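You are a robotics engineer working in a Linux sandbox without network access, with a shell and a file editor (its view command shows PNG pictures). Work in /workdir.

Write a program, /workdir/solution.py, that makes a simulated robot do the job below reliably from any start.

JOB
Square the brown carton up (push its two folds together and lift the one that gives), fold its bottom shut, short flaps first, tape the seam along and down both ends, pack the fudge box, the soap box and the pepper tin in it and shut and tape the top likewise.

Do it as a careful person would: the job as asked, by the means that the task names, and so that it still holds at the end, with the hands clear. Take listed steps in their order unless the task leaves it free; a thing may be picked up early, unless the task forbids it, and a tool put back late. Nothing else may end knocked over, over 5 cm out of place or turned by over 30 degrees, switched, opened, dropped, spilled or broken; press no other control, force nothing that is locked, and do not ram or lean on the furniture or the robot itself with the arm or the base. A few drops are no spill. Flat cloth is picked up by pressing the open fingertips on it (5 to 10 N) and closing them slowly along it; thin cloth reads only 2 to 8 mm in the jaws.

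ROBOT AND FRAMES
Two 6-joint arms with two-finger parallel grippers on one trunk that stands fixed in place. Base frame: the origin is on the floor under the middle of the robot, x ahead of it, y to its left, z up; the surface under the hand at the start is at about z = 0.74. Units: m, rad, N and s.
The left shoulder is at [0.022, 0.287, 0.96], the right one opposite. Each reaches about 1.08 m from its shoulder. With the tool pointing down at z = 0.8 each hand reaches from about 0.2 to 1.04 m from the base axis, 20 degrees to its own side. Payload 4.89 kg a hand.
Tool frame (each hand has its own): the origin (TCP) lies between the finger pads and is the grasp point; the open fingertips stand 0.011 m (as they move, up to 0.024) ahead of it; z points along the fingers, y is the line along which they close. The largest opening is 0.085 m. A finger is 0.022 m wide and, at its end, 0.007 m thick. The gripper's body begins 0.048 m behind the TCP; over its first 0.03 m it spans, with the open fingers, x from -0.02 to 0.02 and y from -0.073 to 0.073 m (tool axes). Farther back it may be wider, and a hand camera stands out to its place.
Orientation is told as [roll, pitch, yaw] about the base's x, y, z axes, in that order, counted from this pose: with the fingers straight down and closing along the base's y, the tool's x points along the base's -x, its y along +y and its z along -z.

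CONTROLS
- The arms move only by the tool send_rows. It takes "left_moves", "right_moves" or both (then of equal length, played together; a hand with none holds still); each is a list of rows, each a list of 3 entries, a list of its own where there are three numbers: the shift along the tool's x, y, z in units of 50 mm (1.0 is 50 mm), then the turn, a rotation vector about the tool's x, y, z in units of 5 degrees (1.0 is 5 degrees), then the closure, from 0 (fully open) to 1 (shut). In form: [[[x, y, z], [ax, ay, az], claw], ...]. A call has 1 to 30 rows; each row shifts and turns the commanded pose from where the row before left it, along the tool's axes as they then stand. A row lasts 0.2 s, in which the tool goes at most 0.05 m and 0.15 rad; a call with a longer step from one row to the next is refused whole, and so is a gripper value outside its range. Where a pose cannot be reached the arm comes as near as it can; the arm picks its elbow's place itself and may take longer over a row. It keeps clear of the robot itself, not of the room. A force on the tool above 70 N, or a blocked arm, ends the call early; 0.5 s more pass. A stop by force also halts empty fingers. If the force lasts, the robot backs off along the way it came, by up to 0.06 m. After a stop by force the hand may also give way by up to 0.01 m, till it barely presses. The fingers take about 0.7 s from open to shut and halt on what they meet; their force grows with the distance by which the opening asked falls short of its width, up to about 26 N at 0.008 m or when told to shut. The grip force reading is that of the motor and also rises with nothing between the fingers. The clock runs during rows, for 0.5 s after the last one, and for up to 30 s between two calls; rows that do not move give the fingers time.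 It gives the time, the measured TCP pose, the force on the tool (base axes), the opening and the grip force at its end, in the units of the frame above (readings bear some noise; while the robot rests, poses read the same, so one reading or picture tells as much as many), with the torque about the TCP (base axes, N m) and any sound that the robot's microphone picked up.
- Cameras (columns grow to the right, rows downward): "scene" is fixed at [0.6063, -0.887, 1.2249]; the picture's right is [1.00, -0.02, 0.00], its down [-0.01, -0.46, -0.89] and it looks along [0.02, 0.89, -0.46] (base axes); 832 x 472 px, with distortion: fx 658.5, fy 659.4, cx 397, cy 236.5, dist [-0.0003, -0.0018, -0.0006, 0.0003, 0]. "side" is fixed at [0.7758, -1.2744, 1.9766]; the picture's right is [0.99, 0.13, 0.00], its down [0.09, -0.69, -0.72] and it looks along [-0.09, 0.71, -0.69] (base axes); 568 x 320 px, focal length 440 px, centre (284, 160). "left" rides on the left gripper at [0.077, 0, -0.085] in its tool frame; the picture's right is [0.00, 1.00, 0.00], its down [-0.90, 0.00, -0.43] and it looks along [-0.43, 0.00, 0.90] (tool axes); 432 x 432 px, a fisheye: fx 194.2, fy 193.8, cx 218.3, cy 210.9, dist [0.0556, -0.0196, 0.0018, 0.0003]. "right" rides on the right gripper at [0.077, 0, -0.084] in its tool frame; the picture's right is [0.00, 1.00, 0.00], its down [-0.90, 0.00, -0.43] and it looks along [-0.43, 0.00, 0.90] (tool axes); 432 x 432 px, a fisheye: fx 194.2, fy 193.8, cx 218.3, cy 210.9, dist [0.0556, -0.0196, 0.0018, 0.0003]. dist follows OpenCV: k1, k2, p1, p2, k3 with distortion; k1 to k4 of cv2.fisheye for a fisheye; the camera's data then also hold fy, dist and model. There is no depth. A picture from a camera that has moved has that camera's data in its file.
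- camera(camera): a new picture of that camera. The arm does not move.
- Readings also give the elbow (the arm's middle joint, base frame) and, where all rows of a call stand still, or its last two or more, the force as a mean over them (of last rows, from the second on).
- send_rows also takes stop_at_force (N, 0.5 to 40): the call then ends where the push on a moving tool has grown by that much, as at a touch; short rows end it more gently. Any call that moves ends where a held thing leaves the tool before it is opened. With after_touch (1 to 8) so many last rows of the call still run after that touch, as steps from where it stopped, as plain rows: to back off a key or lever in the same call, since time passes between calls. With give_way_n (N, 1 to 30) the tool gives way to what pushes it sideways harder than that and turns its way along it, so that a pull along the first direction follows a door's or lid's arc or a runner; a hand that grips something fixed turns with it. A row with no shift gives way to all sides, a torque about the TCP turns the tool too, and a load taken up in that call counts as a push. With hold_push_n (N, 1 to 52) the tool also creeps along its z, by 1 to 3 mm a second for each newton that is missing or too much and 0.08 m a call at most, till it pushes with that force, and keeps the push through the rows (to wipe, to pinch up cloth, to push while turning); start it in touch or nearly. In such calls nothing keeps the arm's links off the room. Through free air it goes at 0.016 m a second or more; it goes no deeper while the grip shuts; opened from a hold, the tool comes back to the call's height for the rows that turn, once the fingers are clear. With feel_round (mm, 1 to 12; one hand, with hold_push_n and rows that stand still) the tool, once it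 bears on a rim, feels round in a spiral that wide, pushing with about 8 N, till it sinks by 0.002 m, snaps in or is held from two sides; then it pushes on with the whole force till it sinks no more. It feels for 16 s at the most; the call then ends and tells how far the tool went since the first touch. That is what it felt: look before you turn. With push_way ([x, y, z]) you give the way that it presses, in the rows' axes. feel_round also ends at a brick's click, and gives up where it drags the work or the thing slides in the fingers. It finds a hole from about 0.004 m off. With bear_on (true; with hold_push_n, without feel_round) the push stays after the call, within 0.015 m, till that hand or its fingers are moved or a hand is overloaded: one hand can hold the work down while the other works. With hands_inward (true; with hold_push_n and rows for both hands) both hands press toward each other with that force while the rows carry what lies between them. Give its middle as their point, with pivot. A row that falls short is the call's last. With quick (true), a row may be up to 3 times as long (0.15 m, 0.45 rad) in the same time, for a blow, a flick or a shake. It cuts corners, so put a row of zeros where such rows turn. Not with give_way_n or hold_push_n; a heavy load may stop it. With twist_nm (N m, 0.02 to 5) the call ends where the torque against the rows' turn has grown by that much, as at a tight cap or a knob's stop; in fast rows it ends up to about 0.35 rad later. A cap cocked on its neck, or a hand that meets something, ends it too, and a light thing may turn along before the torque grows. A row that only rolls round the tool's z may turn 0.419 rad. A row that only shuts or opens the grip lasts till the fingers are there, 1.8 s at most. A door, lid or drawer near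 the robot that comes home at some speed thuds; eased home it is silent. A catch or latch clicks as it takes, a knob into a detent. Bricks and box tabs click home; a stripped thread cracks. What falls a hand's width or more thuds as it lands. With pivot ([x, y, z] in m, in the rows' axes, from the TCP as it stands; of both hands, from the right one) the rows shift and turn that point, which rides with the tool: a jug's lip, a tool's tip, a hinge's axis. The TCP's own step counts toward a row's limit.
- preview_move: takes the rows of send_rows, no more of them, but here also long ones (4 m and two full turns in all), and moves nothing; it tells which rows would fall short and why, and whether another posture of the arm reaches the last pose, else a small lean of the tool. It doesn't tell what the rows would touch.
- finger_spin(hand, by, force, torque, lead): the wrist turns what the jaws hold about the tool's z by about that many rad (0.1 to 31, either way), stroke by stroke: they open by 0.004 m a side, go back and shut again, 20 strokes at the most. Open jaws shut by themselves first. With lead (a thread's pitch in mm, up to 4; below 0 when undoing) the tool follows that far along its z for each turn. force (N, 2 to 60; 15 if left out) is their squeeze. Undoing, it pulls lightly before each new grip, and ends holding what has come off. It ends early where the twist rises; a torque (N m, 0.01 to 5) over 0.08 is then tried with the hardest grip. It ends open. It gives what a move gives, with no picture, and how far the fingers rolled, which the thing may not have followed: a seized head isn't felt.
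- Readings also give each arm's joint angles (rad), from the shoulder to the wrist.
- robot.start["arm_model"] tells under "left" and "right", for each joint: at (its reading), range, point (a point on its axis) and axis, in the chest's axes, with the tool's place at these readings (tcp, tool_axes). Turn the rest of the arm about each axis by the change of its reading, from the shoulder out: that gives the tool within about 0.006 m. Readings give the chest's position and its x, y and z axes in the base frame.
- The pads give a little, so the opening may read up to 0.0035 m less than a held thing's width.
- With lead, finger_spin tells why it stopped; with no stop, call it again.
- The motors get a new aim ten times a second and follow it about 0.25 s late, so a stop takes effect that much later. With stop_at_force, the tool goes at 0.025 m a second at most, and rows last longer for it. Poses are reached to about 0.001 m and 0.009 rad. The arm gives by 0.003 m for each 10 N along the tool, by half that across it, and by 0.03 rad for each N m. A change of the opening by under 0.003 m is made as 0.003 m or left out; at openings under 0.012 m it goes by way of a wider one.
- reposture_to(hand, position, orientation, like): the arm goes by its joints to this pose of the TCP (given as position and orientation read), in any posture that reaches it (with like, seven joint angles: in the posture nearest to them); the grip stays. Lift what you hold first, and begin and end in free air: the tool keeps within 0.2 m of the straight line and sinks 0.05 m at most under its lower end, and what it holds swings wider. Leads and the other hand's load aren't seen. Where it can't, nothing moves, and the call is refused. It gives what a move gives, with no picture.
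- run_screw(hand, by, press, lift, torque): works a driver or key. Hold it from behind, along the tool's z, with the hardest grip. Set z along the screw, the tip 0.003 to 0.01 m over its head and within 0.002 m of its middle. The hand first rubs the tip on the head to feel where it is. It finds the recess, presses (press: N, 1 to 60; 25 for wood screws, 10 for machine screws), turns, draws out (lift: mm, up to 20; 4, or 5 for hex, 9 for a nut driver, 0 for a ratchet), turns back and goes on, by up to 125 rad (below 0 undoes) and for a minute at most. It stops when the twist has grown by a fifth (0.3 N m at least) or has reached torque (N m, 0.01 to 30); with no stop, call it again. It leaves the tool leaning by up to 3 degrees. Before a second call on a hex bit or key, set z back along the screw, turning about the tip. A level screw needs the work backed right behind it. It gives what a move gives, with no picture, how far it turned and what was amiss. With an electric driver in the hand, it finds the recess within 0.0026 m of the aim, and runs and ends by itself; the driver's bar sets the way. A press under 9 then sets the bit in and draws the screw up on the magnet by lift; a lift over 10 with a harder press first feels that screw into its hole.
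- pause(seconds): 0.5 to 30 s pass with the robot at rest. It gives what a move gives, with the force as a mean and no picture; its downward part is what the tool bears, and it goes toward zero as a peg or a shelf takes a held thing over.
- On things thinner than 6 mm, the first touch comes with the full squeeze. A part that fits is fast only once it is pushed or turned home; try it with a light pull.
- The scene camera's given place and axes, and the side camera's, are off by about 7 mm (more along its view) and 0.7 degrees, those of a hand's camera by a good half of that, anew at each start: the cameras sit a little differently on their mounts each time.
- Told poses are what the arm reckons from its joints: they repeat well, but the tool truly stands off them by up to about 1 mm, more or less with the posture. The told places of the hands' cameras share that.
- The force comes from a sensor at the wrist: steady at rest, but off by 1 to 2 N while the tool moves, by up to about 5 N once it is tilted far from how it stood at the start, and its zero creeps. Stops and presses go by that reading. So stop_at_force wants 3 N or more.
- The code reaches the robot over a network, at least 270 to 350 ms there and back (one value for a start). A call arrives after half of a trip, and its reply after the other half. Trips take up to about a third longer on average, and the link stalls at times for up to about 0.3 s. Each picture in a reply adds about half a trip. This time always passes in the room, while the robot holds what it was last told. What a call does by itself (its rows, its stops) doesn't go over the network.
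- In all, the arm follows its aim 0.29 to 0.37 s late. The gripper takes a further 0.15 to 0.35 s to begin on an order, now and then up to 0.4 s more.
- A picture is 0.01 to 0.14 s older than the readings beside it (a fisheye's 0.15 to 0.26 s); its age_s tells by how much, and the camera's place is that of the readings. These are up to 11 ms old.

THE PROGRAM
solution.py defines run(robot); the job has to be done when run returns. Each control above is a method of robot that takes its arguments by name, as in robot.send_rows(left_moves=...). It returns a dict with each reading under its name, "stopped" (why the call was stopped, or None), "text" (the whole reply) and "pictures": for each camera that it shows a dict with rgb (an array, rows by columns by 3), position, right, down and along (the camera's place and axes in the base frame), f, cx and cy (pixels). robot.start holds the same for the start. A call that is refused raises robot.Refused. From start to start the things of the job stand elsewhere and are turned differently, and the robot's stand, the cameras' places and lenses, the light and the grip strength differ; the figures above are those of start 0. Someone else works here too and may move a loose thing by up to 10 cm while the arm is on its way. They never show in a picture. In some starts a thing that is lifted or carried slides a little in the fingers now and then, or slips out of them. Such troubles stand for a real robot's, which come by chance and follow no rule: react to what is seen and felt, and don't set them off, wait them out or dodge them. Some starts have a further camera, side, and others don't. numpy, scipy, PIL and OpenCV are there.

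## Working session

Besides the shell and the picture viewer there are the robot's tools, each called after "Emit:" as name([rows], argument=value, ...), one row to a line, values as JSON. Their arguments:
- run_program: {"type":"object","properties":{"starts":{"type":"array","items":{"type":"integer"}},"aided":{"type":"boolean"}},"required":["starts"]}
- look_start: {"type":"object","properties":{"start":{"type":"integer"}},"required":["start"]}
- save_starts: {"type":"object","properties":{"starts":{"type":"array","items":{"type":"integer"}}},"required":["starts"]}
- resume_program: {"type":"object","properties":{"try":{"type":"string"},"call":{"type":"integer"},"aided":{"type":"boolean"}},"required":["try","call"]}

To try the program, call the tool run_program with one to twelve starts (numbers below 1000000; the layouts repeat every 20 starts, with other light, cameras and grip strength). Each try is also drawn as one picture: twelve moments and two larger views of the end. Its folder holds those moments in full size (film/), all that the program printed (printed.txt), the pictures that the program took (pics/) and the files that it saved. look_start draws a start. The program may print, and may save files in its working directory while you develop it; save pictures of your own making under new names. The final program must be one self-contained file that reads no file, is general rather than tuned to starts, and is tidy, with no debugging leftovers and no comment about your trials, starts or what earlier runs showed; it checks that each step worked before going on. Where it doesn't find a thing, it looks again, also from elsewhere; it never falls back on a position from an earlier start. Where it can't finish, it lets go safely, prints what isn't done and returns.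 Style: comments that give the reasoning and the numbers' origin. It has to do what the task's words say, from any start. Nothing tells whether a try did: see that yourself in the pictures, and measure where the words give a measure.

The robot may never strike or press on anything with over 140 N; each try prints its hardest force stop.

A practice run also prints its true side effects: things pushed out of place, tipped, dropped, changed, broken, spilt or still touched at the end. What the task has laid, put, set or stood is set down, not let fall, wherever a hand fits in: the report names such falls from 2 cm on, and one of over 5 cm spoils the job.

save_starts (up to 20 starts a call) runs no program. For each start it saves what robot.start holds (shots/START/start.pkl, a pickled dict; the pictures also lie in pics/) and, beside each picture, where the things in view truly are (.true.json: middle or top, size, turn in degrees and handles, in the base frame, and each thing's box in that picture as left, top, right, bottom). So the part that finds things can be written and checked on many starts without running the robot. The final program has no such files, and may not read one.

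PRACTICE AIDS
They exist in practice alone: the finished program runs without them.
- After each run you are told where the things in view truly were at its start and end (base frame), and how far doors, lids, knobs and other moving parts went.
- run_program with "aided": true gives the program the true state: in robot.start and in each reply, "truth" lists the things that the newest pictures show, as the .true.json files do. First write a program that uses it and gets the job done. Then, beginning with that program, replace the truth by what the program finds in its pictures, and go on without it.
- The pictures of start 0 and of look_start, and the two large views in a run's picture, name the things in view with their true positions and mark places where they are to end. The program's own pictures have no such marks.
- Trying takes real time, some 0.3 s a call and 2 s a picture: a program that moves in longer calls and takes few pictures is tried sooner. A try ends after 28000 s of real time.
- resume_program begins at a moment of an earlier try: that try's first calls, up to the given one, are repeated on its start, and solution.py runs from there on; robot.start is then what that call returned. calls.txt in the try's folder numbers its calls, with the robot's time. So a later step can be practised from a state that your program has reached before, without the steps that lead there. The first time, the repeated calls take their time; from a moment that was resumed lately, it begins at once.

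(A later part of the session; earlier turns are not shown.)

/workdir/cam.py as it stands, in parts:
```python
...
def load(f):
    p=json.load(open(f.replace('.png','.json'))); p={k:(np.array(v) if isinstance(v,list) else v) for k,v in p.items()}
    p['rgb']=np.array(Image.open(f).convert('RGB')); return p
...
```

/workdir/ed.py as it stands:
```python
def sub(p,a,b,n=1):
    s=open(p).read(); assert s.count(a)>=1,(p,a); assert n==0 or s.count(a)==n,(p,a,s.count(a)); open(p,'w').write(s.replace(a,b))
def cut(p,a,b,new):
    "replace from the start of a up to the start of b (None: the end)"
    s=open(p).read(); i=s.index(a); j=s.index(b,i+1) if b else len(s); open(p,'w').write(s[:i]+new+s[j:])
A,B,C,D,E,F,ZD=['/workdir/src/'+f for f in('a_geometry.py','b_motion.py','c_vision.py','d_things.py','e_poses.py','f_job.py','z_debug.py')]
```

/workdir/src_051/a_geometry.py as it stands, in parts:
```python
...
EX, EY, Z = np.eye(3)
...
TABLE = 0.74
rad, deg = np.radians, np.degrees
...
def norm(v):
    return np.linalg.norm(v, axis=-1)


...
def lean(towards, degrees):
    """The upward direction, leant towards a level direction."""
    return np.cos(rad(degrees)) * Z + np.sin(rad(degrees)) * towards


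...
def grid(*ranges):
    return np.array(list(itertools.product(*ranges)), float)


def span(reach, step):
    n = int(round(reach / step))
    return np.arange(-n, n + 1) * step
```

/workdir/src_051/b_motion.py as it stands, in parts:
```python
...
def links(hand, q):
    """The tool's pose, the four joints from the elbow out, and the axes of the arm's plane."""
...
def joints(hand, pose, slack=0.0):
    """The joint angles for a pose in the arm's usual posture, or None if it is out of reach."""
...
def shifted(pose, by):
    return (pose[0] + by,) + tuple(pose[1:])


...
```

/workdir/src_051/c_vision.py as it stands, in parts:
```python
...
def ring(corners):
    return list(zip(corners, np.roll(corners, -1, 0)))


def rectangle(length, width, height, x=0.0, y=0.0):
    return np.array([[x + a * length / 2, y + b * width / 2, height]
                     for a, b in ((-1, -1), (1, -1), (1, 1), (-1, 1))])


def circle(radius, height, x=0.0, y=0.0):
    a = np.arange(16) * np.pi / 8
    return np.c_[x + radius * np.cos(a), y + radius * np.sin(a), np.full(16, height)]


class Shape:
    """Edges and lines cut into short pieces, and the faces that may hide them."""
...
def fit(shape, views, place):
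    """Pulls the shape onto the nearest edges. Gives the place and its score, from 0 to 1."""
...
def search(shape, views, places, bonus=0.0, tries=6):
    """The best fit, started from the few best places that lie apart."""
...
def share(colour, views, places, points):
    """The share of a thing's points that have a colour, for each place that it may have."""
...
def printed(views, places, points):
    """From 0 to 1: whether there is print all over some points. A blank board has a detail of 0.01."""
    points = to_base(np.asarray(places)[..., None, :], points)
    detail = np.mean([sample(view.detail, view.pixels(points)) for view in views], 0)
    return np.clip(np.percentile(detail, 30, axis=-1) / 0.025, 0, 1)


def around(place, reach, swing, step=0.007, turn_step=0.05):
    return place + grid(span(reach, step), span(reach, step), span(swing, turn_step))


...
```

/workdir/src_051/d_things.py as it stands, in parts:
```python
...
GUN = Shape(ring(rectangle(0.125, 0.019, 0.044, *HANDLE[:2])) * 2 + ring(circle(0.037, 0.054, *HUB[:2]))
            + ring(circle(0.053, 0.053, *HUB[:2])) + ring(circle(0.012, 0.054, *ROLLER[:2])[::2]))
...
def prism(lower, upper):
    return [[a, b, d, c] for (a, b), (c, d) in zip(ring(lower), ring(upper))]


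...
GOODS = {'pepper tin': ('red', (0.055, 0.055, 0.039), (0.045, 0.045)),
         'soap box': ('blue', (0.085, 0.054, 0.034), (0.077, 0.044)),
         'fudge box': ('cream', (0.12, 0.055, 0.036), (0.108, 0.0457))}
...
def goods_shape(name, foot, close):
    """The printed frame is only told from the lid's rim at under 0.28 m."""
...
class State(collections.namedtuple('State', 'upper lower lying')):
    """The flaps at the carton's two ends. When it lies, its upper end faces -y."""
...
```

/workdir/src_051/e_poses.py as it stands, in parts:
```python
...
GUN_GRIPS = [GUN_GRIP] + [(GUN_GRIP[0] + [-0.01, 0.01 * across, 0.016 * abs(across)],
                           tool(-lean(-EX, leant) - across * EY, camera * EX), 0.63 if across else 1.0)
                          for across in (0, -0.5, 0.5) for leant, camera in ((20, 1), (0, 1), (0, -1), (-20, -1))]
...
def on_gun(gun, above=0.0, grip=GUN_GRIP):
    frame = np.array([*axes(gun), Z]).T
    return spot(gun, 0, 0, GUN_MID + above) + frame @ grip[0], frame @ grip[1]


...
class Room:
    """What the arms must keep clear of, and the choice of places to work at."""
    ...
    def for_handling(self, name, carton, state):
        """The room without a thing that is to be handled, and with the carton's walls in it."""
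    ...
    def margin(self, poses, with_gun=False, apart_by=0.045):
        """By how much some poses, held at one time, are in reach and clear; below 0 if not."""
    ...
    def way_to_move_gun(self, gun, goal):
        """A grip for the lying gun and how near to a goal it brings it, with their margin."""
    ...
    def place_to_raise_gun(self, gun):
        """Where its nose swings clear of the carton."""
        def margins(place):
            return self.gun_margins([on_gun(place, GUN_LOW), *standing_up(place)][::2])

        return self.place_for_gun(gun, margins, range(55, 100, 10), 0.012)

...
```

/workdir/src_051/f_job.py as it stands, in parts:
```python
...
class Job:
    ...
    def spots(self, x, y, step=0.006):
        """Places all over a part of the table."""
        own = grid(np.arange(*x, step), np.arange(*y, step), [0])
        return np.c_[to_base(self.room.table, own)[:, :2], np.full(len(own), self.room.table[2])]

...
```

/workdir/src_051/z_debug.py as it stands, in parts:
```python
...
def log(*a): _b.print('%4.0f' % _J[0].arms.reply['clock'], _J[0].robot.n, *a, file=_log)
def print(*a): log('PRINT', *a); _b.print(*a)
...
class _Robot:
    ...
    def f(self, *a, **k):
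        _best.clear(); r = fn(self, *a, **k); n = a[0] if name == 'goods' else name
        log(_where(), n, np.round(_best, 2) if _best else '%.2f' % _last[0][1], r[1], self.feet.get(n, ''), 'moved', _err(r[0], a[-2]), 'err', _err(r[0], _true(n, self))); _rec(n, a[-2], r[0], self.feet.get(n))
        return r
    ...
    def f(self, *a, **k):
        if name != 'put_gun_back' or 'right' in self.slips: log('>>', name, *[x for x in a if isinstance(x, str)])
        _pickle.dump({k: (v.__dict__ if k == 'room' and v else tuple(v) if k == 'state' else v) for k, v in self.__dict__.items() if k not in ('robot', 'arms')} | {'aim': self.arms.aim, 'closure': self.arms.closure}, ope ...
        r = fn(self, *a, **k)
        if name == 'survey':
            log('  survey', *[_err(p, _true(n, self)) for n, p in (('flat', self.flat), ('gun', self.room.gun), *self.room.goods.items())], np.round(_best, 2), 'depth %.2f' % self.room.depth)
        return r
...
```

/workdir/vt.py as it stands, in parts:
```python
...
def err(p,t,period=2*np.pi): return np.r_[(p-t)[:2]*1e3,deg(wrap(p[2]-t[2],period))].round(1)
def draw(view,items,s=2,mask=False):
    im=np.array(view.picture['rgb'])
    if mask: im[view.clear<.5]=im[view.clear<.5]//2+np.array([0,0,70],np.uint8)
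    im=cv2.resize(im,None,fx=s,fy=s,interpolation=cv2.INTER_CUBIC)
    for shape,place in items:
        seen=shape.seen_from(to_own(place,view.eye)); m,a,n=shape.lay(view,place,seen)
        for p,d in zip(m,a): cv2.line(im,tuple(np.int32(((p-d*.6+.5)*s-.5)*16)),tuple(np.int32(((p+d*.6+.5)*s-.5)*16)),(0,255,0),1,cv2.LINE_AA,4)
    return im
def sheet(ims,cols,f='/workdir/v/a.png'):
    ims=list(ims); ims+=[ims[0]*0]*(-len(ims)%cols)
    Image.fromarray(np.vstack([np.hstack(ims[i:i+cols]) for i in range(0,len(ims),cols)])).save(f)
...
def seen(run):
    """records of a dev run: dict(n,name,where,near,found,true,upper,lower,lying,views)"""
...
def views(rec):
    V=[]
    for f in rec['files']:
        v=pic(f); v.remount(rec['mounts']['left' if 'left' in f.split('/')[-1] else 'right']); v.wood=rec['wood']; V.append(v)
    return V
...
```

```bash
cd /workdir; for k in 305 306; do echo == $k; grep -v "   roll" runs/051_start$k/log.txt | awk '/>> take_gun/&&!s{s=1} s' | cut -c1-190 | head -14; done; echo == 301; grep -v "   roll" runs/051_start301/log.txt | grep -B5 -A45 "return gun, try 1" | grep -v "recover_gun$" | cut -c1-150 | head -40; echo == 300;  grep -B6 -A12 "pack, try 1" runs/051_start300/log.txt | cut -c1-170
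```

```text
== 305
 289 135 >> take_gun
 298 138 spy_gun<take_gun<tape gun 0.73 True  moved [-0 -22 3.6] err [0 -3 1.1]
 302 141 spy_gun<take_gun<tape gun 0.74 True  moved [-0 0 -0.7] err [0 -3 0.4]
 310 146 take_gun<tape gun 0.35 False  moved [-1 -1 0.8] err [-1 -4 1.2]
 310 146 PRINT take gun, try 1: the tape gun is not between the fingers
 322 149 >> take_gun
 322 149 >> recover_gun
 327 152 PRINT take gun, try 2: the arms would meet
 333 155 >> take_gun
 333 155 >> recover_gun
 338 158 PRINT take gun, try 3: the arms would meet
 344 161 >> take_gun
 344 161 >> recover_gun
 348 164 PRINT take gun, try 4: the arms would meet
== 306
 311 137 >> take_gun
 324 141 spy_gun<take_gun<tape gun 0.66 True  moved [3 -2 -0.4] err [-1 0 0.5]
 326 143   ! reach_for_gun<take_gun<tape ["right hand out of reach, approached as far as the arm can: row 1 (row 1: the arm would meet the robot's body; short by 0.007 m and"]
 327 143 PRINT take gun, try 1: a move ended early (out of reach)
 327 144   ! free_hands<tape ["right hand out of reach, approached as far as the arm can: row 1 (row 1: the arm would meet the robot's body; short by 0.007 m and"]
 329 145   ! free_hands<tape ["right hand out of reach, approached as far as the arm can: row 1 (row 1: the arm would meet the robot's body; short by 0.008 m and"]
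 330 146   ! free_hands<tape ["right hand out of reach, approached as far as the arm can: row 1 (row 1: the arm would meet the robot's body; short by 0.02 m and "]
 331 147   ! free_hands<tape ["right hand out of reach, approached as far as the arm can: row 1 (row 1: the arm would meet the robot's body; short by 0.02 m and "]
 339 148 >> take_gun
 339 148 >> recover_gun
 343 151 PRINT take gun, try 2: the arms would meet
 350 154 >> take_gun
 350 154 >> recover_gun
 354 157 PRINT take gun, try 3: the arms would meet
== 301
1009 488 check_gun<land<lay_tape<tape slip 0.62 [4.2 1.2 1.4] true dz dx [2. 2. 0.]
1018 495   ! move_roller<roll<lay_tape<tape ['heard: snap, rip']
1024 498   ! move_roller<roll<lay_tape<tape ['heard: snap']
1025 498 >> put_gun_back
1037 504   ! move_roller<leave_seam<put_gun_back<spy_ ['stopped in row 12 (right hand): the held thing left the tool; the commanded pose is now the me
1041 504 PRINT return gun, try 1: what the hand held has left it
1041 504 >> put_gun_back
1069 521 fallen gun ((0, 0), np.True_) [0.757 0.4  ] -157 err [126 -352 93.5] z 1.045
1069 521 >> drag_gun
1078 524   ! drag_gun<recover_gun<spy_gun<return_gun< ['touch']
1100 532 PRINT return gun, try 2: the arms would meet
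1110 538 PRINT return gun, try 3: the arms would meet
1120 544 PRINT return gun, try 4: the arms would meet
1131 551 tape carton 0.50 moved [-1 3 -0.8] err [1 1 -0.3] 
1131 551 taped [1. 1. 1.]
1142 557 fallen gun ((0, 0), np.True_) [0.76  0.308] -154 err [-0 -1 -0.2] z 0.769
1153 560 spy_gun<return_gun gun 0.70 True  moved [-4 0 0.1] err [-4 -0 -0.1]
1153 560 >> move_gun
1186 575 fallen gun ((0, 0), np.True_) [0.806 0.179] 96 err [-2 1 0.9] z 0.769
1194 578 spy_gun<return_gun gun 0.58 True  moved [-1 -1 0.4] err [-2 -0 1.4]
1194 578 DONE
== 300
 704 332 find_carton<pack carton 0.53 moved [0 0 -0.1] err [-1 -1 -0.0] 
 704 332 pack soap box [0.89] True 0.04 moved [-0 0 0.2] err [0 0 -0.5]
 704 332 >> pack pepper tin
 713 336 find_carton<pack carton 0.53 moved [-1 1 0.5] err [-2 -0 0.4] 
 721 340 pick<pack pepper tin [0.72] True 0.009 moved [-1 1 0.0] err [-1 -1 36.3]
 734 346   ! pack ['heard: thud', 'stopped in row 9 (left hand): the held thing left the tool; the commanded pose is now the measured one']
 736 346 PRINT pack, try 1: what the hand held has left it
 743 349 >> pack pepper tin
 748 353 find_carton<pack carton 0.53 moved [-0 0 0.1] err [-2 0 0.5] 
 756 357 pick<pack pepper tin [0.42] True 0.0 moved [-116 39 0.0] err [-0 -0 -10.7]
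 760 360 pick<pack pepper tin [0.26] False 0.0 moved [2 0 0.0] err [-3 0 -10.7]
 765 363 pick<pack pepper tin [0.58] True 0.0 moved [23 -5 0.0] err [-22 9 -10.7]
 770 366 pick<pack pepper tin [0.28] False 0.0 moved [-21 4 0.0] err [-2 2 -10.7]
 775 369 pick<pack pepper tin [0.55] True 0.0 moved [2 1 0.0] err [-24 9 -10.7]
 780 372 pick<pack pepper tin [0.27] False 0.0 moved [-23 3 0.0] err [-2 1 -10.7]
 785 375 pick<pack pepper tin [0.57] True 0.0 moved [1 -1 0.0] err [-25 10 -10.7]
 790 378 pick<pack pepper tin [0.25] False 0.0 moved [-24 2 0.0] err [-2 3 -10.7]
 796 381 pick<pack pepper tin [0.57] True 0.0 moved [-1 0 0.0] err [-24 10 -10.7]
 796 381 PRINT pack, try 2: the pepper tin is not found
```

```bash
cd /workdir; grep -n "^def goods_shape" -A52 src/d_things.py; cat > t48.py <<'EOF'
from vt import *
ims=[]
x=[x for x in seen('051_start305') if x['name']=='gun'][2]; ims.append(draw(views(x)[0],[(GUN,x['true'])],1))
R=[x for x in seen('051_start300') if x['name']=='pepper tin']
for x in R[1:4]: ims.append(np.array(views(x)[0].picture['rgb']))
sheet(ims,4)
S=pickle.load(open('runs/051_start306/state_137.pkl','rb')); r=Room(None); r.__dict__.update(S['room'])
x=[x for x in seen('051_start306') if x['name']=='gun'][0]; g=x['found']
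rr=r.for_handling('tape gun',S['carton'],State(*S['state'])); pl=rr.place_to_raise_gun(g); (grip,goal),m=rr.way_to_move_gun(g,pl)
print(g,pl,goal,m,[i for i,k in enumerate(GUN_GRIPS) if k is grip])
(g0,_),m0=rr.way_to_move_gun(g,g); print(m0,[i for i,k in enumerate(GUN_GRIPS) if k is g0])
p=on_gun(g,0,grip)
for pose in (on_gun(g,.1,grip),shifted(p,-.065*p[1][:,2]),p):
    q=joints('right',pose); print(q,rr.margin({'right':pose}),links('right',q)[1][1:])
EOF
python3 t48.py; sed -n 138,146p runs/051_start306/calls.txt
```

```text
137:def goods_shape(name, foot, close):
138-    """The printed frame is only told from the lid's rim at under 0.28 m."""
139-    _, (length, width, height), frame = GOODS[name]
140-    if name == 'pepper tin':
141-        rim, line = (ring(circle(size / 2, foot + height)) for size in (width, frame[0]))
142-        return Shape(rim, line * close)
143-    top, bottom = rectangle(length, width, foot + height), rectangle(length, width, foot)
144-    lines = ring(rectangle(*frame, foot + height)) * 2 * close
145-    return Shape(ring(top) * 2 + ring(bottom) + list(zip(top, bottom)), lines, [top] + prism(top, bottom), piece=0.02)
146-
147-
148-def find_goods(name, views, spots):
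149-    """spots are (x, y, height of its foot) where its middle may be. Gives its place, score and foot."""
150-    colour, (length, _, height), _ = GOODS[name]
151-    top = np.vstack([circle(radius, height)[::2] for radius in (0.01, 0.021)])
152-    strip = grid(span(length / 4, length / 12), span(0.008, 0.008), [height])
153-    yaws = [0] if name == 'pepper tin' else np.arange(0, np.pi, 0.09)
154-    found = []
155-    for foot in np.unique(spots[:, 2]):
156-        here = spots[spots[:, 2] == foot] * [1, 1, 0]
157-        # Glare whitens a top in some views, so the colour only narrows the search.
158-        like = share(colour, views, here, top + foot * Z)
159-        if like.max() > 0.25:
160-            likely = like >= 0.6 * like.max()
161-            places = (here[likely, None] + np.outer(yaws, Z)).reshape(-1, 3)
162-            # In shade the fudge has the board's colour, and only its print tells it from the gap beside it.
163-            bonus = 0.3 * np.repeat(like[likely], len(yaws)) + 0.5 * printed(views, places, strip + foot * Z)
164-            likely = np.argsort(-bonus)[:6000]
165-            shape = goods_shape(name, foot, bool(views[0].eye[2] - TABLE - foot < 0.28))
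166-            place, score = search(shape, views, places[likely], bonus[likely])
167-            bonus = 0.3 * share(colour, views, place, top + foot * Z) + 0.5 * printed(views, place, strip + foot * Z)
168-            found.append((score + bonus, place, score, foot))
169-    return max(found, key=lambda f: f[0])[1:] if found else (spots[0] * [1, 1, 0], 0, 0)
170-
171-
172-BOARD_HALF = np.array([0.08, 0.165])
173-
174-
175-def find_board(views, near):
176-    places = around(near, 0.06, 0.5, 0.008, 0.06)
177-    pale = share('pale', views, places, grid([-0.07, 0.07], span(0.15, 0.05), [BOARD]))
178-    return search(Shape(ring(rectangle(*2 * BOARD_HALF, BOARD))), views, places, 0.5 * pale, tries=3)
179-
180-
181-# The squared carton's place is the middle of its walls. Half sizes, over the 3.5 mm card:
182-HALF_LENGTH, HALF_WIDTH, HALF_HEIGHT = 0.1235, 0.0885, 0.0525
183-FLAP = 0.0855
184-# For each pair of flaps: how far its hinges are from the middle, sideways and upwards.
185-SHORT_HINGE, LONG_HINGE = (0.1218, 0.0465), (0.0868, 0.0505)
186-# The flaps' angles in degrees (short ones, long ones) at one end of the carton.
187-OPEN, SHORTS_IN, AJAR, SHUT = (0, 0), (90, 0), (90, 52), (90, 90)
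188-
189-
[ 0.554 -0.462 -0.061] [ 0.533 -0.543  0.088] [ 0.533 -0.543  0.088] 0.00367792011107565 [0]
0.005279224663046478 [0]
[-0.68   0.279  2.75   3.713  1.148  2.675] 0.006387811379108904 (array([ 0.185, -0.521,  0.979]), array([ 0.269, -0.417,  0.979]), array([ 0.33 , -0.466,  1.042]))
138 319.7 s send_rows
139 322.1 s send_rows
140 323.5 s pause
141 323.9 s camera
142 326.2 s send_rows
143 327.4 s send_rows
144 328.6 s send_rows
145 329.8 s send_rows
146 331.0 s send_rowsTraceback (most recent call last):
  File "/workdir/t48.py", line 14, in <module>
    q=joints('right',pose); print(q,rr.margin({'right':pose}),links('right',q)[1][1:])
                                                              ~~~~~^^^^^^^^^^^
  File "/workdir/src/b_motion.py", line 16, in links
    out, aside = axes((0, 0, s * q[0]))
                                 ~^^^
TypeError: 'NoneType' object is not subscriptable
```

View /workdir/v/a.png

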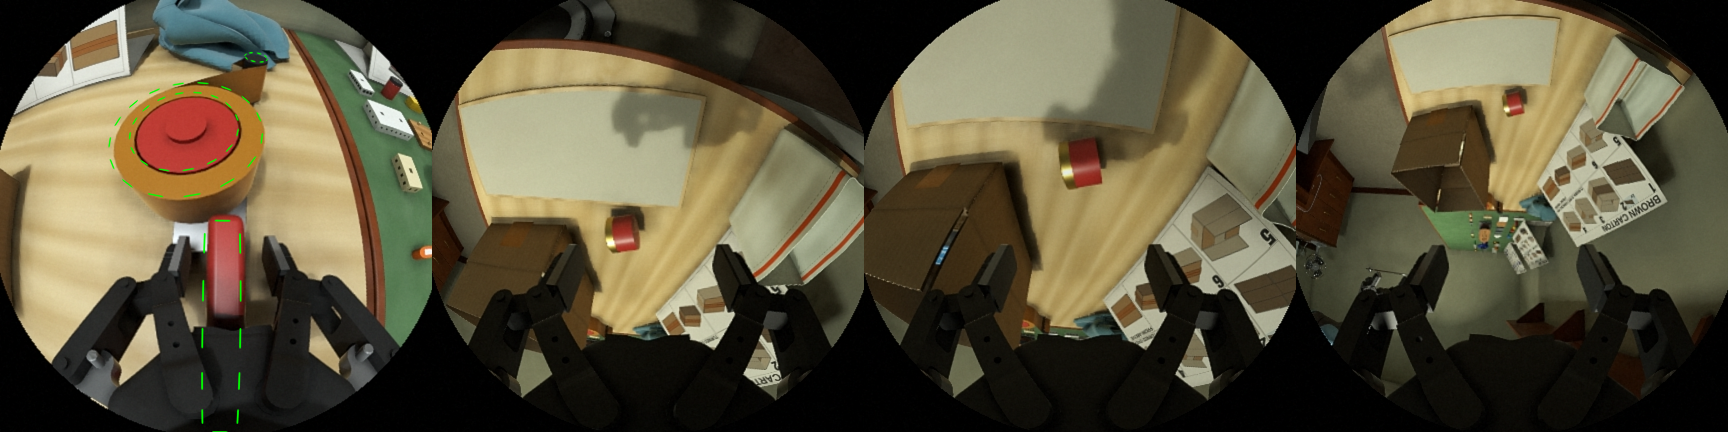

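```bash
cd /workdir; grep -n "^def find_gun" -A22 src/d_things.py; cat > e2.py <<'EOF'
from ed import *
cut(D,'def find_goods(name, views, spots):','BOARD_HALF =','''def toppled_shape(name, foot):
    """On its side: x runs along its length and y through its lid."""
    _, (length, width, height), _ = GOODS[name]
    outline = circle(width / 2, 0) if name == 'pepper tin' else rectangle(length, width, 0)
    lid, bottom = (outline[:, [0, 2, 1]] + [0, s * height / 2, foot + width / 2] for s in (1, -1))
    edges = ring(lid) + ring(bottom) + list(zip(lid, bottom)) * (name != 'pepper tin')
    return Shape(edges, faces=[lid, bottom] + prism(lid, bottom), piece=0.02)


def find_goods(name, views, spots, toppled=False):
    """spots are (x, y, height of its foot) where its middle may be. Gives its place, score and foot."""
    colour, (length, width, height), _ = GOODS[name]
    top = np.vstack([circle(radius, height)[::2] for radius in (0.01, 0.021)])
    strip = grid(span(length / 4, length / 12), span(0.008, 0.008), [height])
    yaws = [0] if name == 'pepper tin' and not toppled else np.arange(0, np.pi, 0.09)
    if toppled:
        top = top * [0.6, 0.6, 0] + (width - 0.002) * Z

    def likeness(places, foot):
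        # In shade the fudge has the board's colour, and only its print tells it from the gap beside it.
        return (0.3 * share(colour, views, places, top + foot * Z)
                + (0 if toppled else 0.5 * printed(views, places, strip + foot * Z)))

    found = []
    for foot in np.unique(spots[:, 2]):
        here = spots[spots[:, 2] == foot] * [1, 1, 0]
        # Glare whitens a top in some views, so the colour only narrows the search.
        like = share(colour, views, here, top + foot * Z)
        if like.max() > 0.25:
            places = (here[like >= 0.6 * like.max(), None] + np.outer(yaws, Z)).reshape(-1, 3)
            bonus = likeness(places, foot)
            likely = np.argsort(-bonus)[:6000]
            close = bool(views[0].eye[2] - TABLE - foot < 0.28)
            shape = toppled_shape(name, foot) if toppled else goods_shape(name, foot, close)
            place, score = search(shape, views, places[likely], bonus[likely])
            found.append((score + likeness(place, foot), place, score, foot))
    return max(found, key=lambda f: f[0])[1:] if found else (spots[0] * [1, 1, 0], 0, 0)


''')
EOF
python3 e2.py; cat > t49.py <<'EOF'
from vt import *
import sys
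from multiprocessing import Pool
def one(run):
    out=[]
    try: R=seen(run)
    except Exception as e: return []
    for x in R:
        if x['name'] in GOODS and x['where'].startswith('pick') and x['files'] and not np.isnan(x['true'][0]):
            V=views(x)[-1:]; sp=around(x['true'],0.06,0,0.005); sp[:,2]=x['extra'] or 0
            t=time.time(); a=find_goods(x['name'],V,sp); t1=time.time()-t; b=find_goods(x['name'],V,sp,True)
            out.append((run,x['n'],x['name'],V[0].eye[2]-TABLE,a[1],b[1],norm((a[0]-x['true'])[:2]),norm((b[0]-x['true'])[:2]),t1,time.time()-t-t1,deg(b[0][2])))
    return out
if __name__=='__main__':
    runs=[r.split('/')[-1] for p in sys.argv[1:] for r in sorted(glob.glob('runs/'+p))]
    O=sum(Pool(4).map(one,runs),[])
    for n in GOODS:
        a=np.array([o[3:] for o in O if o[2]==n and not ('start300' in o[0] and o[1]>350)])
        print(n,len(a),'flat min/mean',a[:,1].min().round(2),a[:,1].mean().round(2),'toppled mean/max',a[:,2].mean().round(2),a[:,2].max().round(2),'least lead',np.sort(a[:,1]-a[:,2])[:5].round(2),'t',a[:,5:7].max(0))
    for o in O:
        if o[4]-o[5]<0.05 and o[1]<375 or o[4]<o[5] and 'start300' not in o[0]: print(o[:3],np.round(o[3:],3))
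EOF
nproc; timeout 570 python3 t49.py '051_*' '049_*'
```

```text
115:def find_gun(views, spots, lie=HUB_UP):
116-    """spots are places where its red hub may be or, unless that is up, the middle of its red handle."""
117-    mark, radius, count = (HUB, 0.025, 150) if lie == HUB_UP else (HANDLE, 0.006, 500)
118-    height = lying(lie, mark)[2] + 0.025 * (lie == HUB_UP)
119-    spots = spots[np.argsort(-share('red', views, spots, circle(radius, height)[::2]))[:count]]
120-    yaws = np.outer(span(np.pi, 0.06), Z)
121-    places = ((to_base(yaws, -mark) + spots[:, None]) * [1, 1, 0] + yaws).reshape(-1, 3)
122-    colours = gun_colours(lie, views, places)
123-    likely = np.argsort(-colours)[:800]
124-    return search(gun_shape(lie), views, places[likely], colours[likely])
125-
126-
127-def find_fallen_gun(views, spots):
128-    """Its place, its lie and whether they are sure. Edges alone fit a wrong lie nearly as well."""
129-    def found(lie):
130-        place, score = find_gun(views, spots, lie)
131-        return score + gun_colours(lie, views, place), place, lie
132-
133-    score, place, lie = max(map(found, LIES), key=lambda f: f[0])
134-    return place, lie, score > 0.88     # a gun scores over 1, and other red things under 0.7
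135-
136-
137-def goods_shape(name, foot, close):
2multiprocessing.pool.RemoteTraceback: 
"""
Traceback (most recent call last):
  File "/workdir/t49.py", line 11, in one
    t=time.time(); a=find_goods(x['name'],V,sp); t1=time.time()-t; b=find_goods(x['name'],V,sp,True)
                                                                     ~~~~~~~~~~^^^^^^^^^^^^^^^^^^^^^
  File "/workdir/src/d_things.py", line 182, in find_goods
    place, score = search(shape, views, places[likely], bonus[likely])
                   ~~~~~~^^^^^^^^^^^^^^^^^^^^^^^^^^^^^^^^^^^^^^^^^^^^^
  File "/workdir/src/c_vision.py", line 188, in search
    scores = rough_scores(shape, views, places) + bonus
             ~~~~~~~~~~~~^^^^^^^^^^^^^^^^^^^^^^
  File "/workdir/src/c_vision.py", line 136, in rough_scores
    seen = shape.seen_from(to_own(np.mean(places, 0), view.eye))
  File "/workdir/src/c_vision.py", line 108, in seen_from
    for a, b, _, d in self.faces:
        ^^^^^^^^^^
ValueError: too many values to unpack (expected 4)
"""

The above exception was the direct cause of the following exception:

Traceback (most recent call last):
  File "/workdir/t49.py", line 16, in <module>
    O=sum(Pool(4).map(one,runs),[])
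          ~~~~~~~~~~~^^^^^^^^^^
ValueError: too many values to unpack (expected 4)
```

```bash
cd /workdir; sed -n 80,184p src/c_vision.py
```

```text
class Shape:
    """Edges and lines cut into short pieces, and the faces that may hide them."""

    def __init__(self, edges, lines=(), faces=(), piece=0.025, faint=0.1):
        self.faint = faint
        middles, halves, kinds = [], [], []
        for is_line, group in enumerate((edges, lines)):
            for a, b in group:
                a, b = np.array(a, float), np.array(b, float)
                n = max(1, round(norm(b - a) / piece))
                middles += [a + (b - a) * (k + 0.5) / n for k in range(n)]
                halves += [(b - a) / (2 * n)] * n
                kinds += [is_line] * n
        self.middles, self.halves, self.is_line = np.array(middles), np.array(halves), np.array(kinds, bool)
        self.faces = [np.array(f, float) for f in faces]

    def in_hand(self, grip):
        """The shape in the pads' axes; grip is the tool's pose in the shape's own."""
        shape, frame = copy.copy(self), grip[1] @ PADS.T
        shape.middles, shape.halves = (self.middles - grip[0]) @ frame, self.halves @ frame
        shape.faces = [(face - grip[0]) @ frame for face in self.faces]
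        return shape

    def seen_from(self, eye):
        """Which pieces an eye (in the shape's axes) sees; a face does not hide its own rim."""
        rays = self.middles - eye
        seen = norm(np.cross(unit(rays), unit(self.halves))) > 0.25
        for a, b, _, d in self.faces:
            normal = np.cross(b - a, d - a)
            t = ((a - eye) @ normal) / (rays @ normal + 1e-12)
            hit = eye + t[:, None] * rays - a
            within = [np.abs(hit @ e / (e @ e) - 0.5) < 0.5 for e in (b - a, d - a)]
            seen &= ~(within[0] & within[1] & (t > 0) & ((1 - t) * norm(rays) > 0.006))
        return seen

    def lay(self, view, places, seen):
        """Middle, half length and normal of the pieces in a picture, for one or many places."""
        places = np.asarray(places)[..., None, :]
        a, b = (view.pixels(to_base(places, (self.middles + s * self.halves)[seen])) for s in (-0.7, 0.7))
        along = (b - a) / 2
        return (a + b) / 2, along, along[..., ::-1] * [1, -1] / (norm(along)[..., None] + 1e-6)


def strength(left, middle, right, is_line, faint):
    """From 0 to 1: how well three colours across a piece make an edge, or a dark or light line."""
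    step = norm(left - right) / np.sqrt(3)
    a, b = (left - middle).mean(-1), (right - middle).mean(-1)
    contrast = np.where(is_line, 2 * np.minimum(abs(a), abs(b)) * (a * b > 0), step) ** 2
    return contrast / (contrast + faint ** 2)


def rough_scores(shape, views, places):
    """How well the shape lies on edges at each place, with about 3 pixels of play."""
    total, count = np.zeros(len(places)), np.zeros(len(places))
    for view in views:
        seen = shape.seen_from(to_own(np.mean(places, 0), view.eye))
        for i in range(0, len(places), 4000):
            middle, along, normal = shape.lay(view, places[i:i + 4000], seen)
            colours = [sum(sample(view.soft, middle + s * along + k * normal) for s in (-1, 1)) / 2
                       for k in (-3, 0, 3)]
            clear = sample(view.clear, middle)
            total[i:i + 4000] += (clear * strength(*colours, shape.is_line[seen], shape.faint)).sum(1)
            count[i:i + 4000] += clear.sum(1)
    # Twenty pieces of a poor score are added, so that a place half out of sight cannot win.
    return (total + 20 * 0.2) / (count + 20)


def edge_marks(shape, view, place, play):
    """For each piece in sight: the best edge within play pixels across it, and its strength."""
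    seen = shape.seen_from(to_own(place, view.eye))
    seen[seen] = sample(view.clear, shape.lay(view, place, seen)[0]) > 0.5 if seen.any() else []
    if not seen.any():
        return seen, np.zeros((0, 2)), np.zeros((0, 2)), np.zeros(0)
    middle, along, normal = shape.lay(view, place, seen)
    offsets = span(play + 2, 0.25)
    points = middle[:, None] + offsets[:, None] * normal[:, None]
    colour = np.mean([sample(view.sharp, points + s * along[:, None]) for s in (-1, -0.5, 0, 0.5, 1)], 0)
    # The colours are compared 2 pixels to either side of a line, 1.25 of an edge.
    line = shape.is_line[seen][:, None, None]
    before, after = np.where(line, colour[:, :-16], colour[:, 3:-13]), np.where(line, colour[:, 16:], colour[:, 13:-3])
    score = strength(before, colour[:, 8:-8], after, line[..., 0], shape.faint)
    # Of the peaks, a fair one close by is preferred to a stronger one farther off.
    offsets, score = offsets[9:-9], score[:, 1:-1] * (score[:, 1:-1] >= np.maximum(score[:, :-2], score[:, 2:]))
    best = np.argmax(score * np.exp(-0.5 * (offsets / play) ** 2), 1)
    return seen, middle + offsets[best][:, None] * normal, normal, score[np.arange(len(best)), best]


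def fit(shape, views, place):
    """Pulls the shape onto the nearest edges. Gives the place and its score, from 0 to 1."""
    place = np.array(place, float)
    for play in (5, 3, 2):
        marks = [(view, *edge_marks(shape, view, place, play)) for view in views]

        def misses(p):
            off = [((shape.lay(view, p, seen)[0] - mark) * normal).sum(1) for view, seen, mark, normal, _ in marks]
            return np.concatenate(off)

        weight, start = np.concatenate([m[4] for m in marks]), place
        # The weak pull towards the start holds what the edges leave free, as a tin's yaw.
        place = least_squares(lambda p: np.r_[misses(p) * weight, (p - start) * [30, 30, 5]], place,
                              loss='cauchy', f_scale=play / 4, x_scale=[0.001, 0.001, 0.01], max_nfev=8).x
    hits = weight * np.exp(-0.5 * misses(place) ** 2)
    return place, (hits.sum() + 5 * 0.2) / (len(hits) + 5)
```

```bash
cd /workdir; grep -n "^def circle" -A4 src/*.py; cat > e2.py <<'EOF'
from ed import *
cut(D,'def toppled_shape(name, foot):','def find_goods(','')
cut(D,'def goods_shape(name, foot, close):','    top, bottom = rect','''def goods_shape(name, foot, close, toppled=False):
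    """The printed frame is only told from the lid's rim from close by. Toppled, its y runs through its lid."""
    _, (length, width, height), frame = GOODS[name]
    if toppled:
        width, height, close = height, width, False
    if name == 'pepper tin' and toppled:
        arch = np.array([lean(EX, angle) + Z for angle in range(-90, 91, 18)]) * height / 2 + foot * Z
        lid, bottom = arch + width / 2 * EY, arch - width / 2 * EY
        return Shape(ring(lid)[:-1] + ring(bottom)[:-1] + list(zip(lid, bottom))[::10], piece=0.01)
    if name == 'pepper tin':
        rim, line = (ring(circle(size / 2, foot + height)) for size in (width, frame[0]))
        return Shape(rim, line * close)
''')
sub(D,'''            close = bool(views[0].eye[2] - TABLE - foot < 0.28)
            shape = toppled_shape(name, foot) if toppled else goods_shape(name, foot, close)
''','''            shape = goods_shape(name, foot, bool(views[0].eye[2] - TABLE - foot < 0.28), toppled)
''')
EOF
python3 e2.py; grep -n "^def ring" -A3 src/*.py; sed -i 's/Pool(4)/Pool(2)/' t49.py; time timeout 570 python3 t49.py '051_*' '049_*'
```

```text
src/c_vision.py:76:def circle(radius, height, x=0.0, y=0.0):
src/c_vision.py-77-    a = np.arange(16) * np.pi / 8
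src/c_vision.py-78-    return np.c_[x + radius * np.cos(a), y + radius * np.sin(a), np.full(16, height)]
src/c_vision.py-79-
src/c_vision.py-80-
src/c_vision.py:67:def ring(corners):
src/c_vision.py-68-    return list(zip(corners, np.roll(corners, -1, 0)))
src/c_vision.py-69-
src/c_vision.py-70-
pepper tin 24 flat min/mean 0.55 0.71 toppled mean/max 0.52 0.6 least lead [-0.02  0.05  0.07  0.14  0.14] t [0.115 0.12 ]
soap box 26 flat min/mean 0.55 0.73 toppled mean/max 0.47 0.53 least lead [0.11 0.11 0.16 0.19 0.19] t [0.232 0.163]
fudge box 23 flat min/mean 0.46 0.7 toppled mean/max 0.38 0.48 least lead [0.13 0.15 0.16 0.18 0.18] t [0.332 0.209]
('051_start300', 357, 'pepper tin') [ 0.225  0.422  0.425  0.     0.03   0.107  0.118 42.663]
('051_start300', 360, 'pepper tin') [  0.224   0.261   0.561   0.003   0.001   0.109   0.112 160.338]
('051_start300', 363, 'pepper tin') [  0.411   0.583   0.578   0.024   0.027   0.104   0.121 158.018]
('051_start300', 366, 'pepper tin') [  0.225   0.257   0.501   0.002   0.012   0.114   0.101 154.919]
('051_start300', 369, 'pepper tin') [  0.411   0.566   0.657   0.026   0.027   0.099   0.107 157.391]
('051_start300', 372, 'pepper tin') [  0.225   0.265   0.605   0.002   0.001   0.098   0.111 159.926]
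('049_start210', 319, 'pepper tin') [ 0.227  0.586  0.538  0.001  0.009  0.105  0.115 59.373]
('049_start212', 329, 'pepper tin') [ 0.223  0.574  0.598  0.002  0.009  0.104  0.109 53.002]
real	0m20.739s
user	0m39.935s
sys	0m0.783s
```

```bash
cd /workdir; cat > e2.py <<'EOF'
from ed import *
sub(D,'''        lid, bottom = arch + width / 2 * EY, arch - width / 2 * EY
        return Shape(ring(lid)[:-1] + ring(bottom)[:-1] + list(zip(lid, bottom))[::10], piece=0.01)
''','''        lid, skirt, bottom = (arch + y * EY for y in (width / 2, width / 2 - 0.011, -width / 2))
        return Shape(ring(lid)[:-1] + ring(skirt)[:-1] + ring(bottom)[:-1] + list(zip(lid, bottom))[::10], piece=0.01)
''')
sub(D,'''    yaws = [0] if name == 'pepper tin' and not toppled else np.arange(0, np.pi, 0.09)
''','''    yaws = np.arange(0, np.pi, 0.09) if name != 'pepper tin' else span(np.pi * toppled, 0.09)
''')
sub(D,"top = top * [0.6, 0.6, 0] + (width - 0.002) * Z","top = top * [0.6, 0.5, 0] + [0, -0.005, width - 0.002]      # the tin's lid has a brass skirt")
EOF
python3 e2.py; grep -n "^def span" -A4 src/*.py; sed -i "s/if o\[4\]-o\[5\]<0.05 and o\[1\]<375/if o[4]-o[5]<0.05 and o[1]<400/" t49.py; time timeout 570 python3 t49.py '051_*' '049_*' '032_*'; cat > t50.py <<'EOF'
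from vt import *
x=[x for x in seen('051_start305') if x['name']=='gun'][2]; V=views(x)
for st in (x['near'],x['true'],x['found']):
    p,s=fit(GUN,V,st); print(err(p,x['true']),s)
print(x['mounts']['right']*1e3)
sc=[]
for r in sorted(glob.glob('runs/051_*')+glob.glob('runs/049_*')):
    for l in open(r+'/log.txt'):
        if ' take_gun<tape gun' in l: sc.append(float(l.split()[4]))
print(sorted(sc))
p,s=fit(GUN,V,x['true']); sheet([draw(V[0],[(GUN,p)],2,True)],1)
EOF
python3 t50.py
```

```text
src/a_geometry.py:107:def span(reach, step):
src/a_geometry.py-108-    n = int(round(reach / step))
src/a_geometry.py-109-    return np.arange(-n, n + 1) * step
pepper tin 43 flat min/mean 0.53 0.7 toppled mean/max 0.48 0.55 least lead [0.05 0.07 0.09 0.09 0.11] t [0.107 0.134]
soap box 41 flat min/mean 0.52 0.71 toppled mean/max 0.48 0.62 least lead [-0.06 -0.02 -0.    0.03  0.05] t [0.211 0.153]
fudge box 37 flat min/mean 0.32 0.68 toppled mean/max 0.36 0.49 least lead [-0.02  0.15  0.18  0.18  0.18] t [0.305 0.192]
('051_start300', 357, 'pepper tin') [  0.225   0.422   0.483   0.      0.028   0.094   0.134 -37.309]
('051_start300', 360, 'pepper tin') [  0.224   0.261   0.502   0.003   0.011   0.103   0.115 -19.436]
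('051_start300', 366, 'pepper tin') [  0.225   0.257   0.538   0.002   0.011   0.102   0.127 157.985]
('051_start300', 369, 'pepper tin') [  0.411   0.566   0.646   0.026   0.025   0.097   0.131 -31.237]
('051_start300', 372, 'pepper tin') [  0.225   0.265   0.552   0.002   0.012   0.097   0.122 157.586]
('051_start300', 375, 'pepper tin') [   0.411    0.571    0.546    0.027    0.024    0.094    0.138 -117.53 ]
('051_start300', 378, 'pepper tin') [  0.224   0.292   0.525   0.002   0.012   0.108   0.127 156.358]
('051_start300', 381, 'pepper tin') [   0.411    0.56     0.55     0.025    0.024    0.087    0.136 -118.39 ]
('051_start300', 392, 'pepper tin') [  0.225   0.282   0.545   0.002   0.012   0.105   0.124 157.672]
('051_start300', 395, 'pepper tin') [ 0.411  0.562  0.575  0.025  0.009  0.093  0.139 58.694]
('051_start300', 398, 'pepper tin') [  0.225   0.266   0.537   0.002   0.012   0.103   0.123 156.553]
('032_start114', 313, 'soap box') [  0.218   0.573   0.546   0.003   0.016   0.207   0.135 136.614]
('032_start114', 338, 'pepper tin') [ 0.222  0.542  0.492  0.004  0.01   0.09   0.119 51.697]
('032_start115', 328, 'fudge box') [ 0.225  0.325  0.349  0.046  0.06   0.252  0.166 29.58 ]
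('032_start118', 307, 'soap box') [  0.221   0.607   0.558   0.008   0.012   0.191   0.133 118.231]
('032_start118', 335, 'soap box') [  0.222   0.602   0.623   0.008   0.01    0.178   0.13  119.938]
('032_start118', 338, 'soap box') [  0.221   0.518   0.581   0.006   0.007   0.184   0.128 120.883]
('032_start118', 364, 'soap box') [  0.223   0.611   0.613   0.007   0.012   0.169   0.126 118.792]
[ 0.4 -2.1  0.4] 0.40430268249083645
[-1.5 -1.6 -0.6] 0.4075525803363986
[ 2.7 -4.1  0.4] 0.380383695859824
[-5.772 -2.39  -1.639  5.11   3.045 -6.833]
[0.35, 0.49, 0.5, 0.5, 0.5, 0.51, 0.52, 0.52, 0.54, 0.55, 0.56, 0.56, 0.56, 0.56, 0.58, 0.58, 0.59, 0.59, 0.59, 0.6, 0.6, 0.6, 0.6, 0.6, 0.63, 0.63, 0.65, 0.65, 0.66, 0.66, 0.67, 0.68, 0.68, 0.68, 0.68, 0.68, 0.69, 0.7, 0.72, 0.73, 0.73, 0.74]
real	0m31.862s
user	0m54.991s
sys	0m1.026s
```

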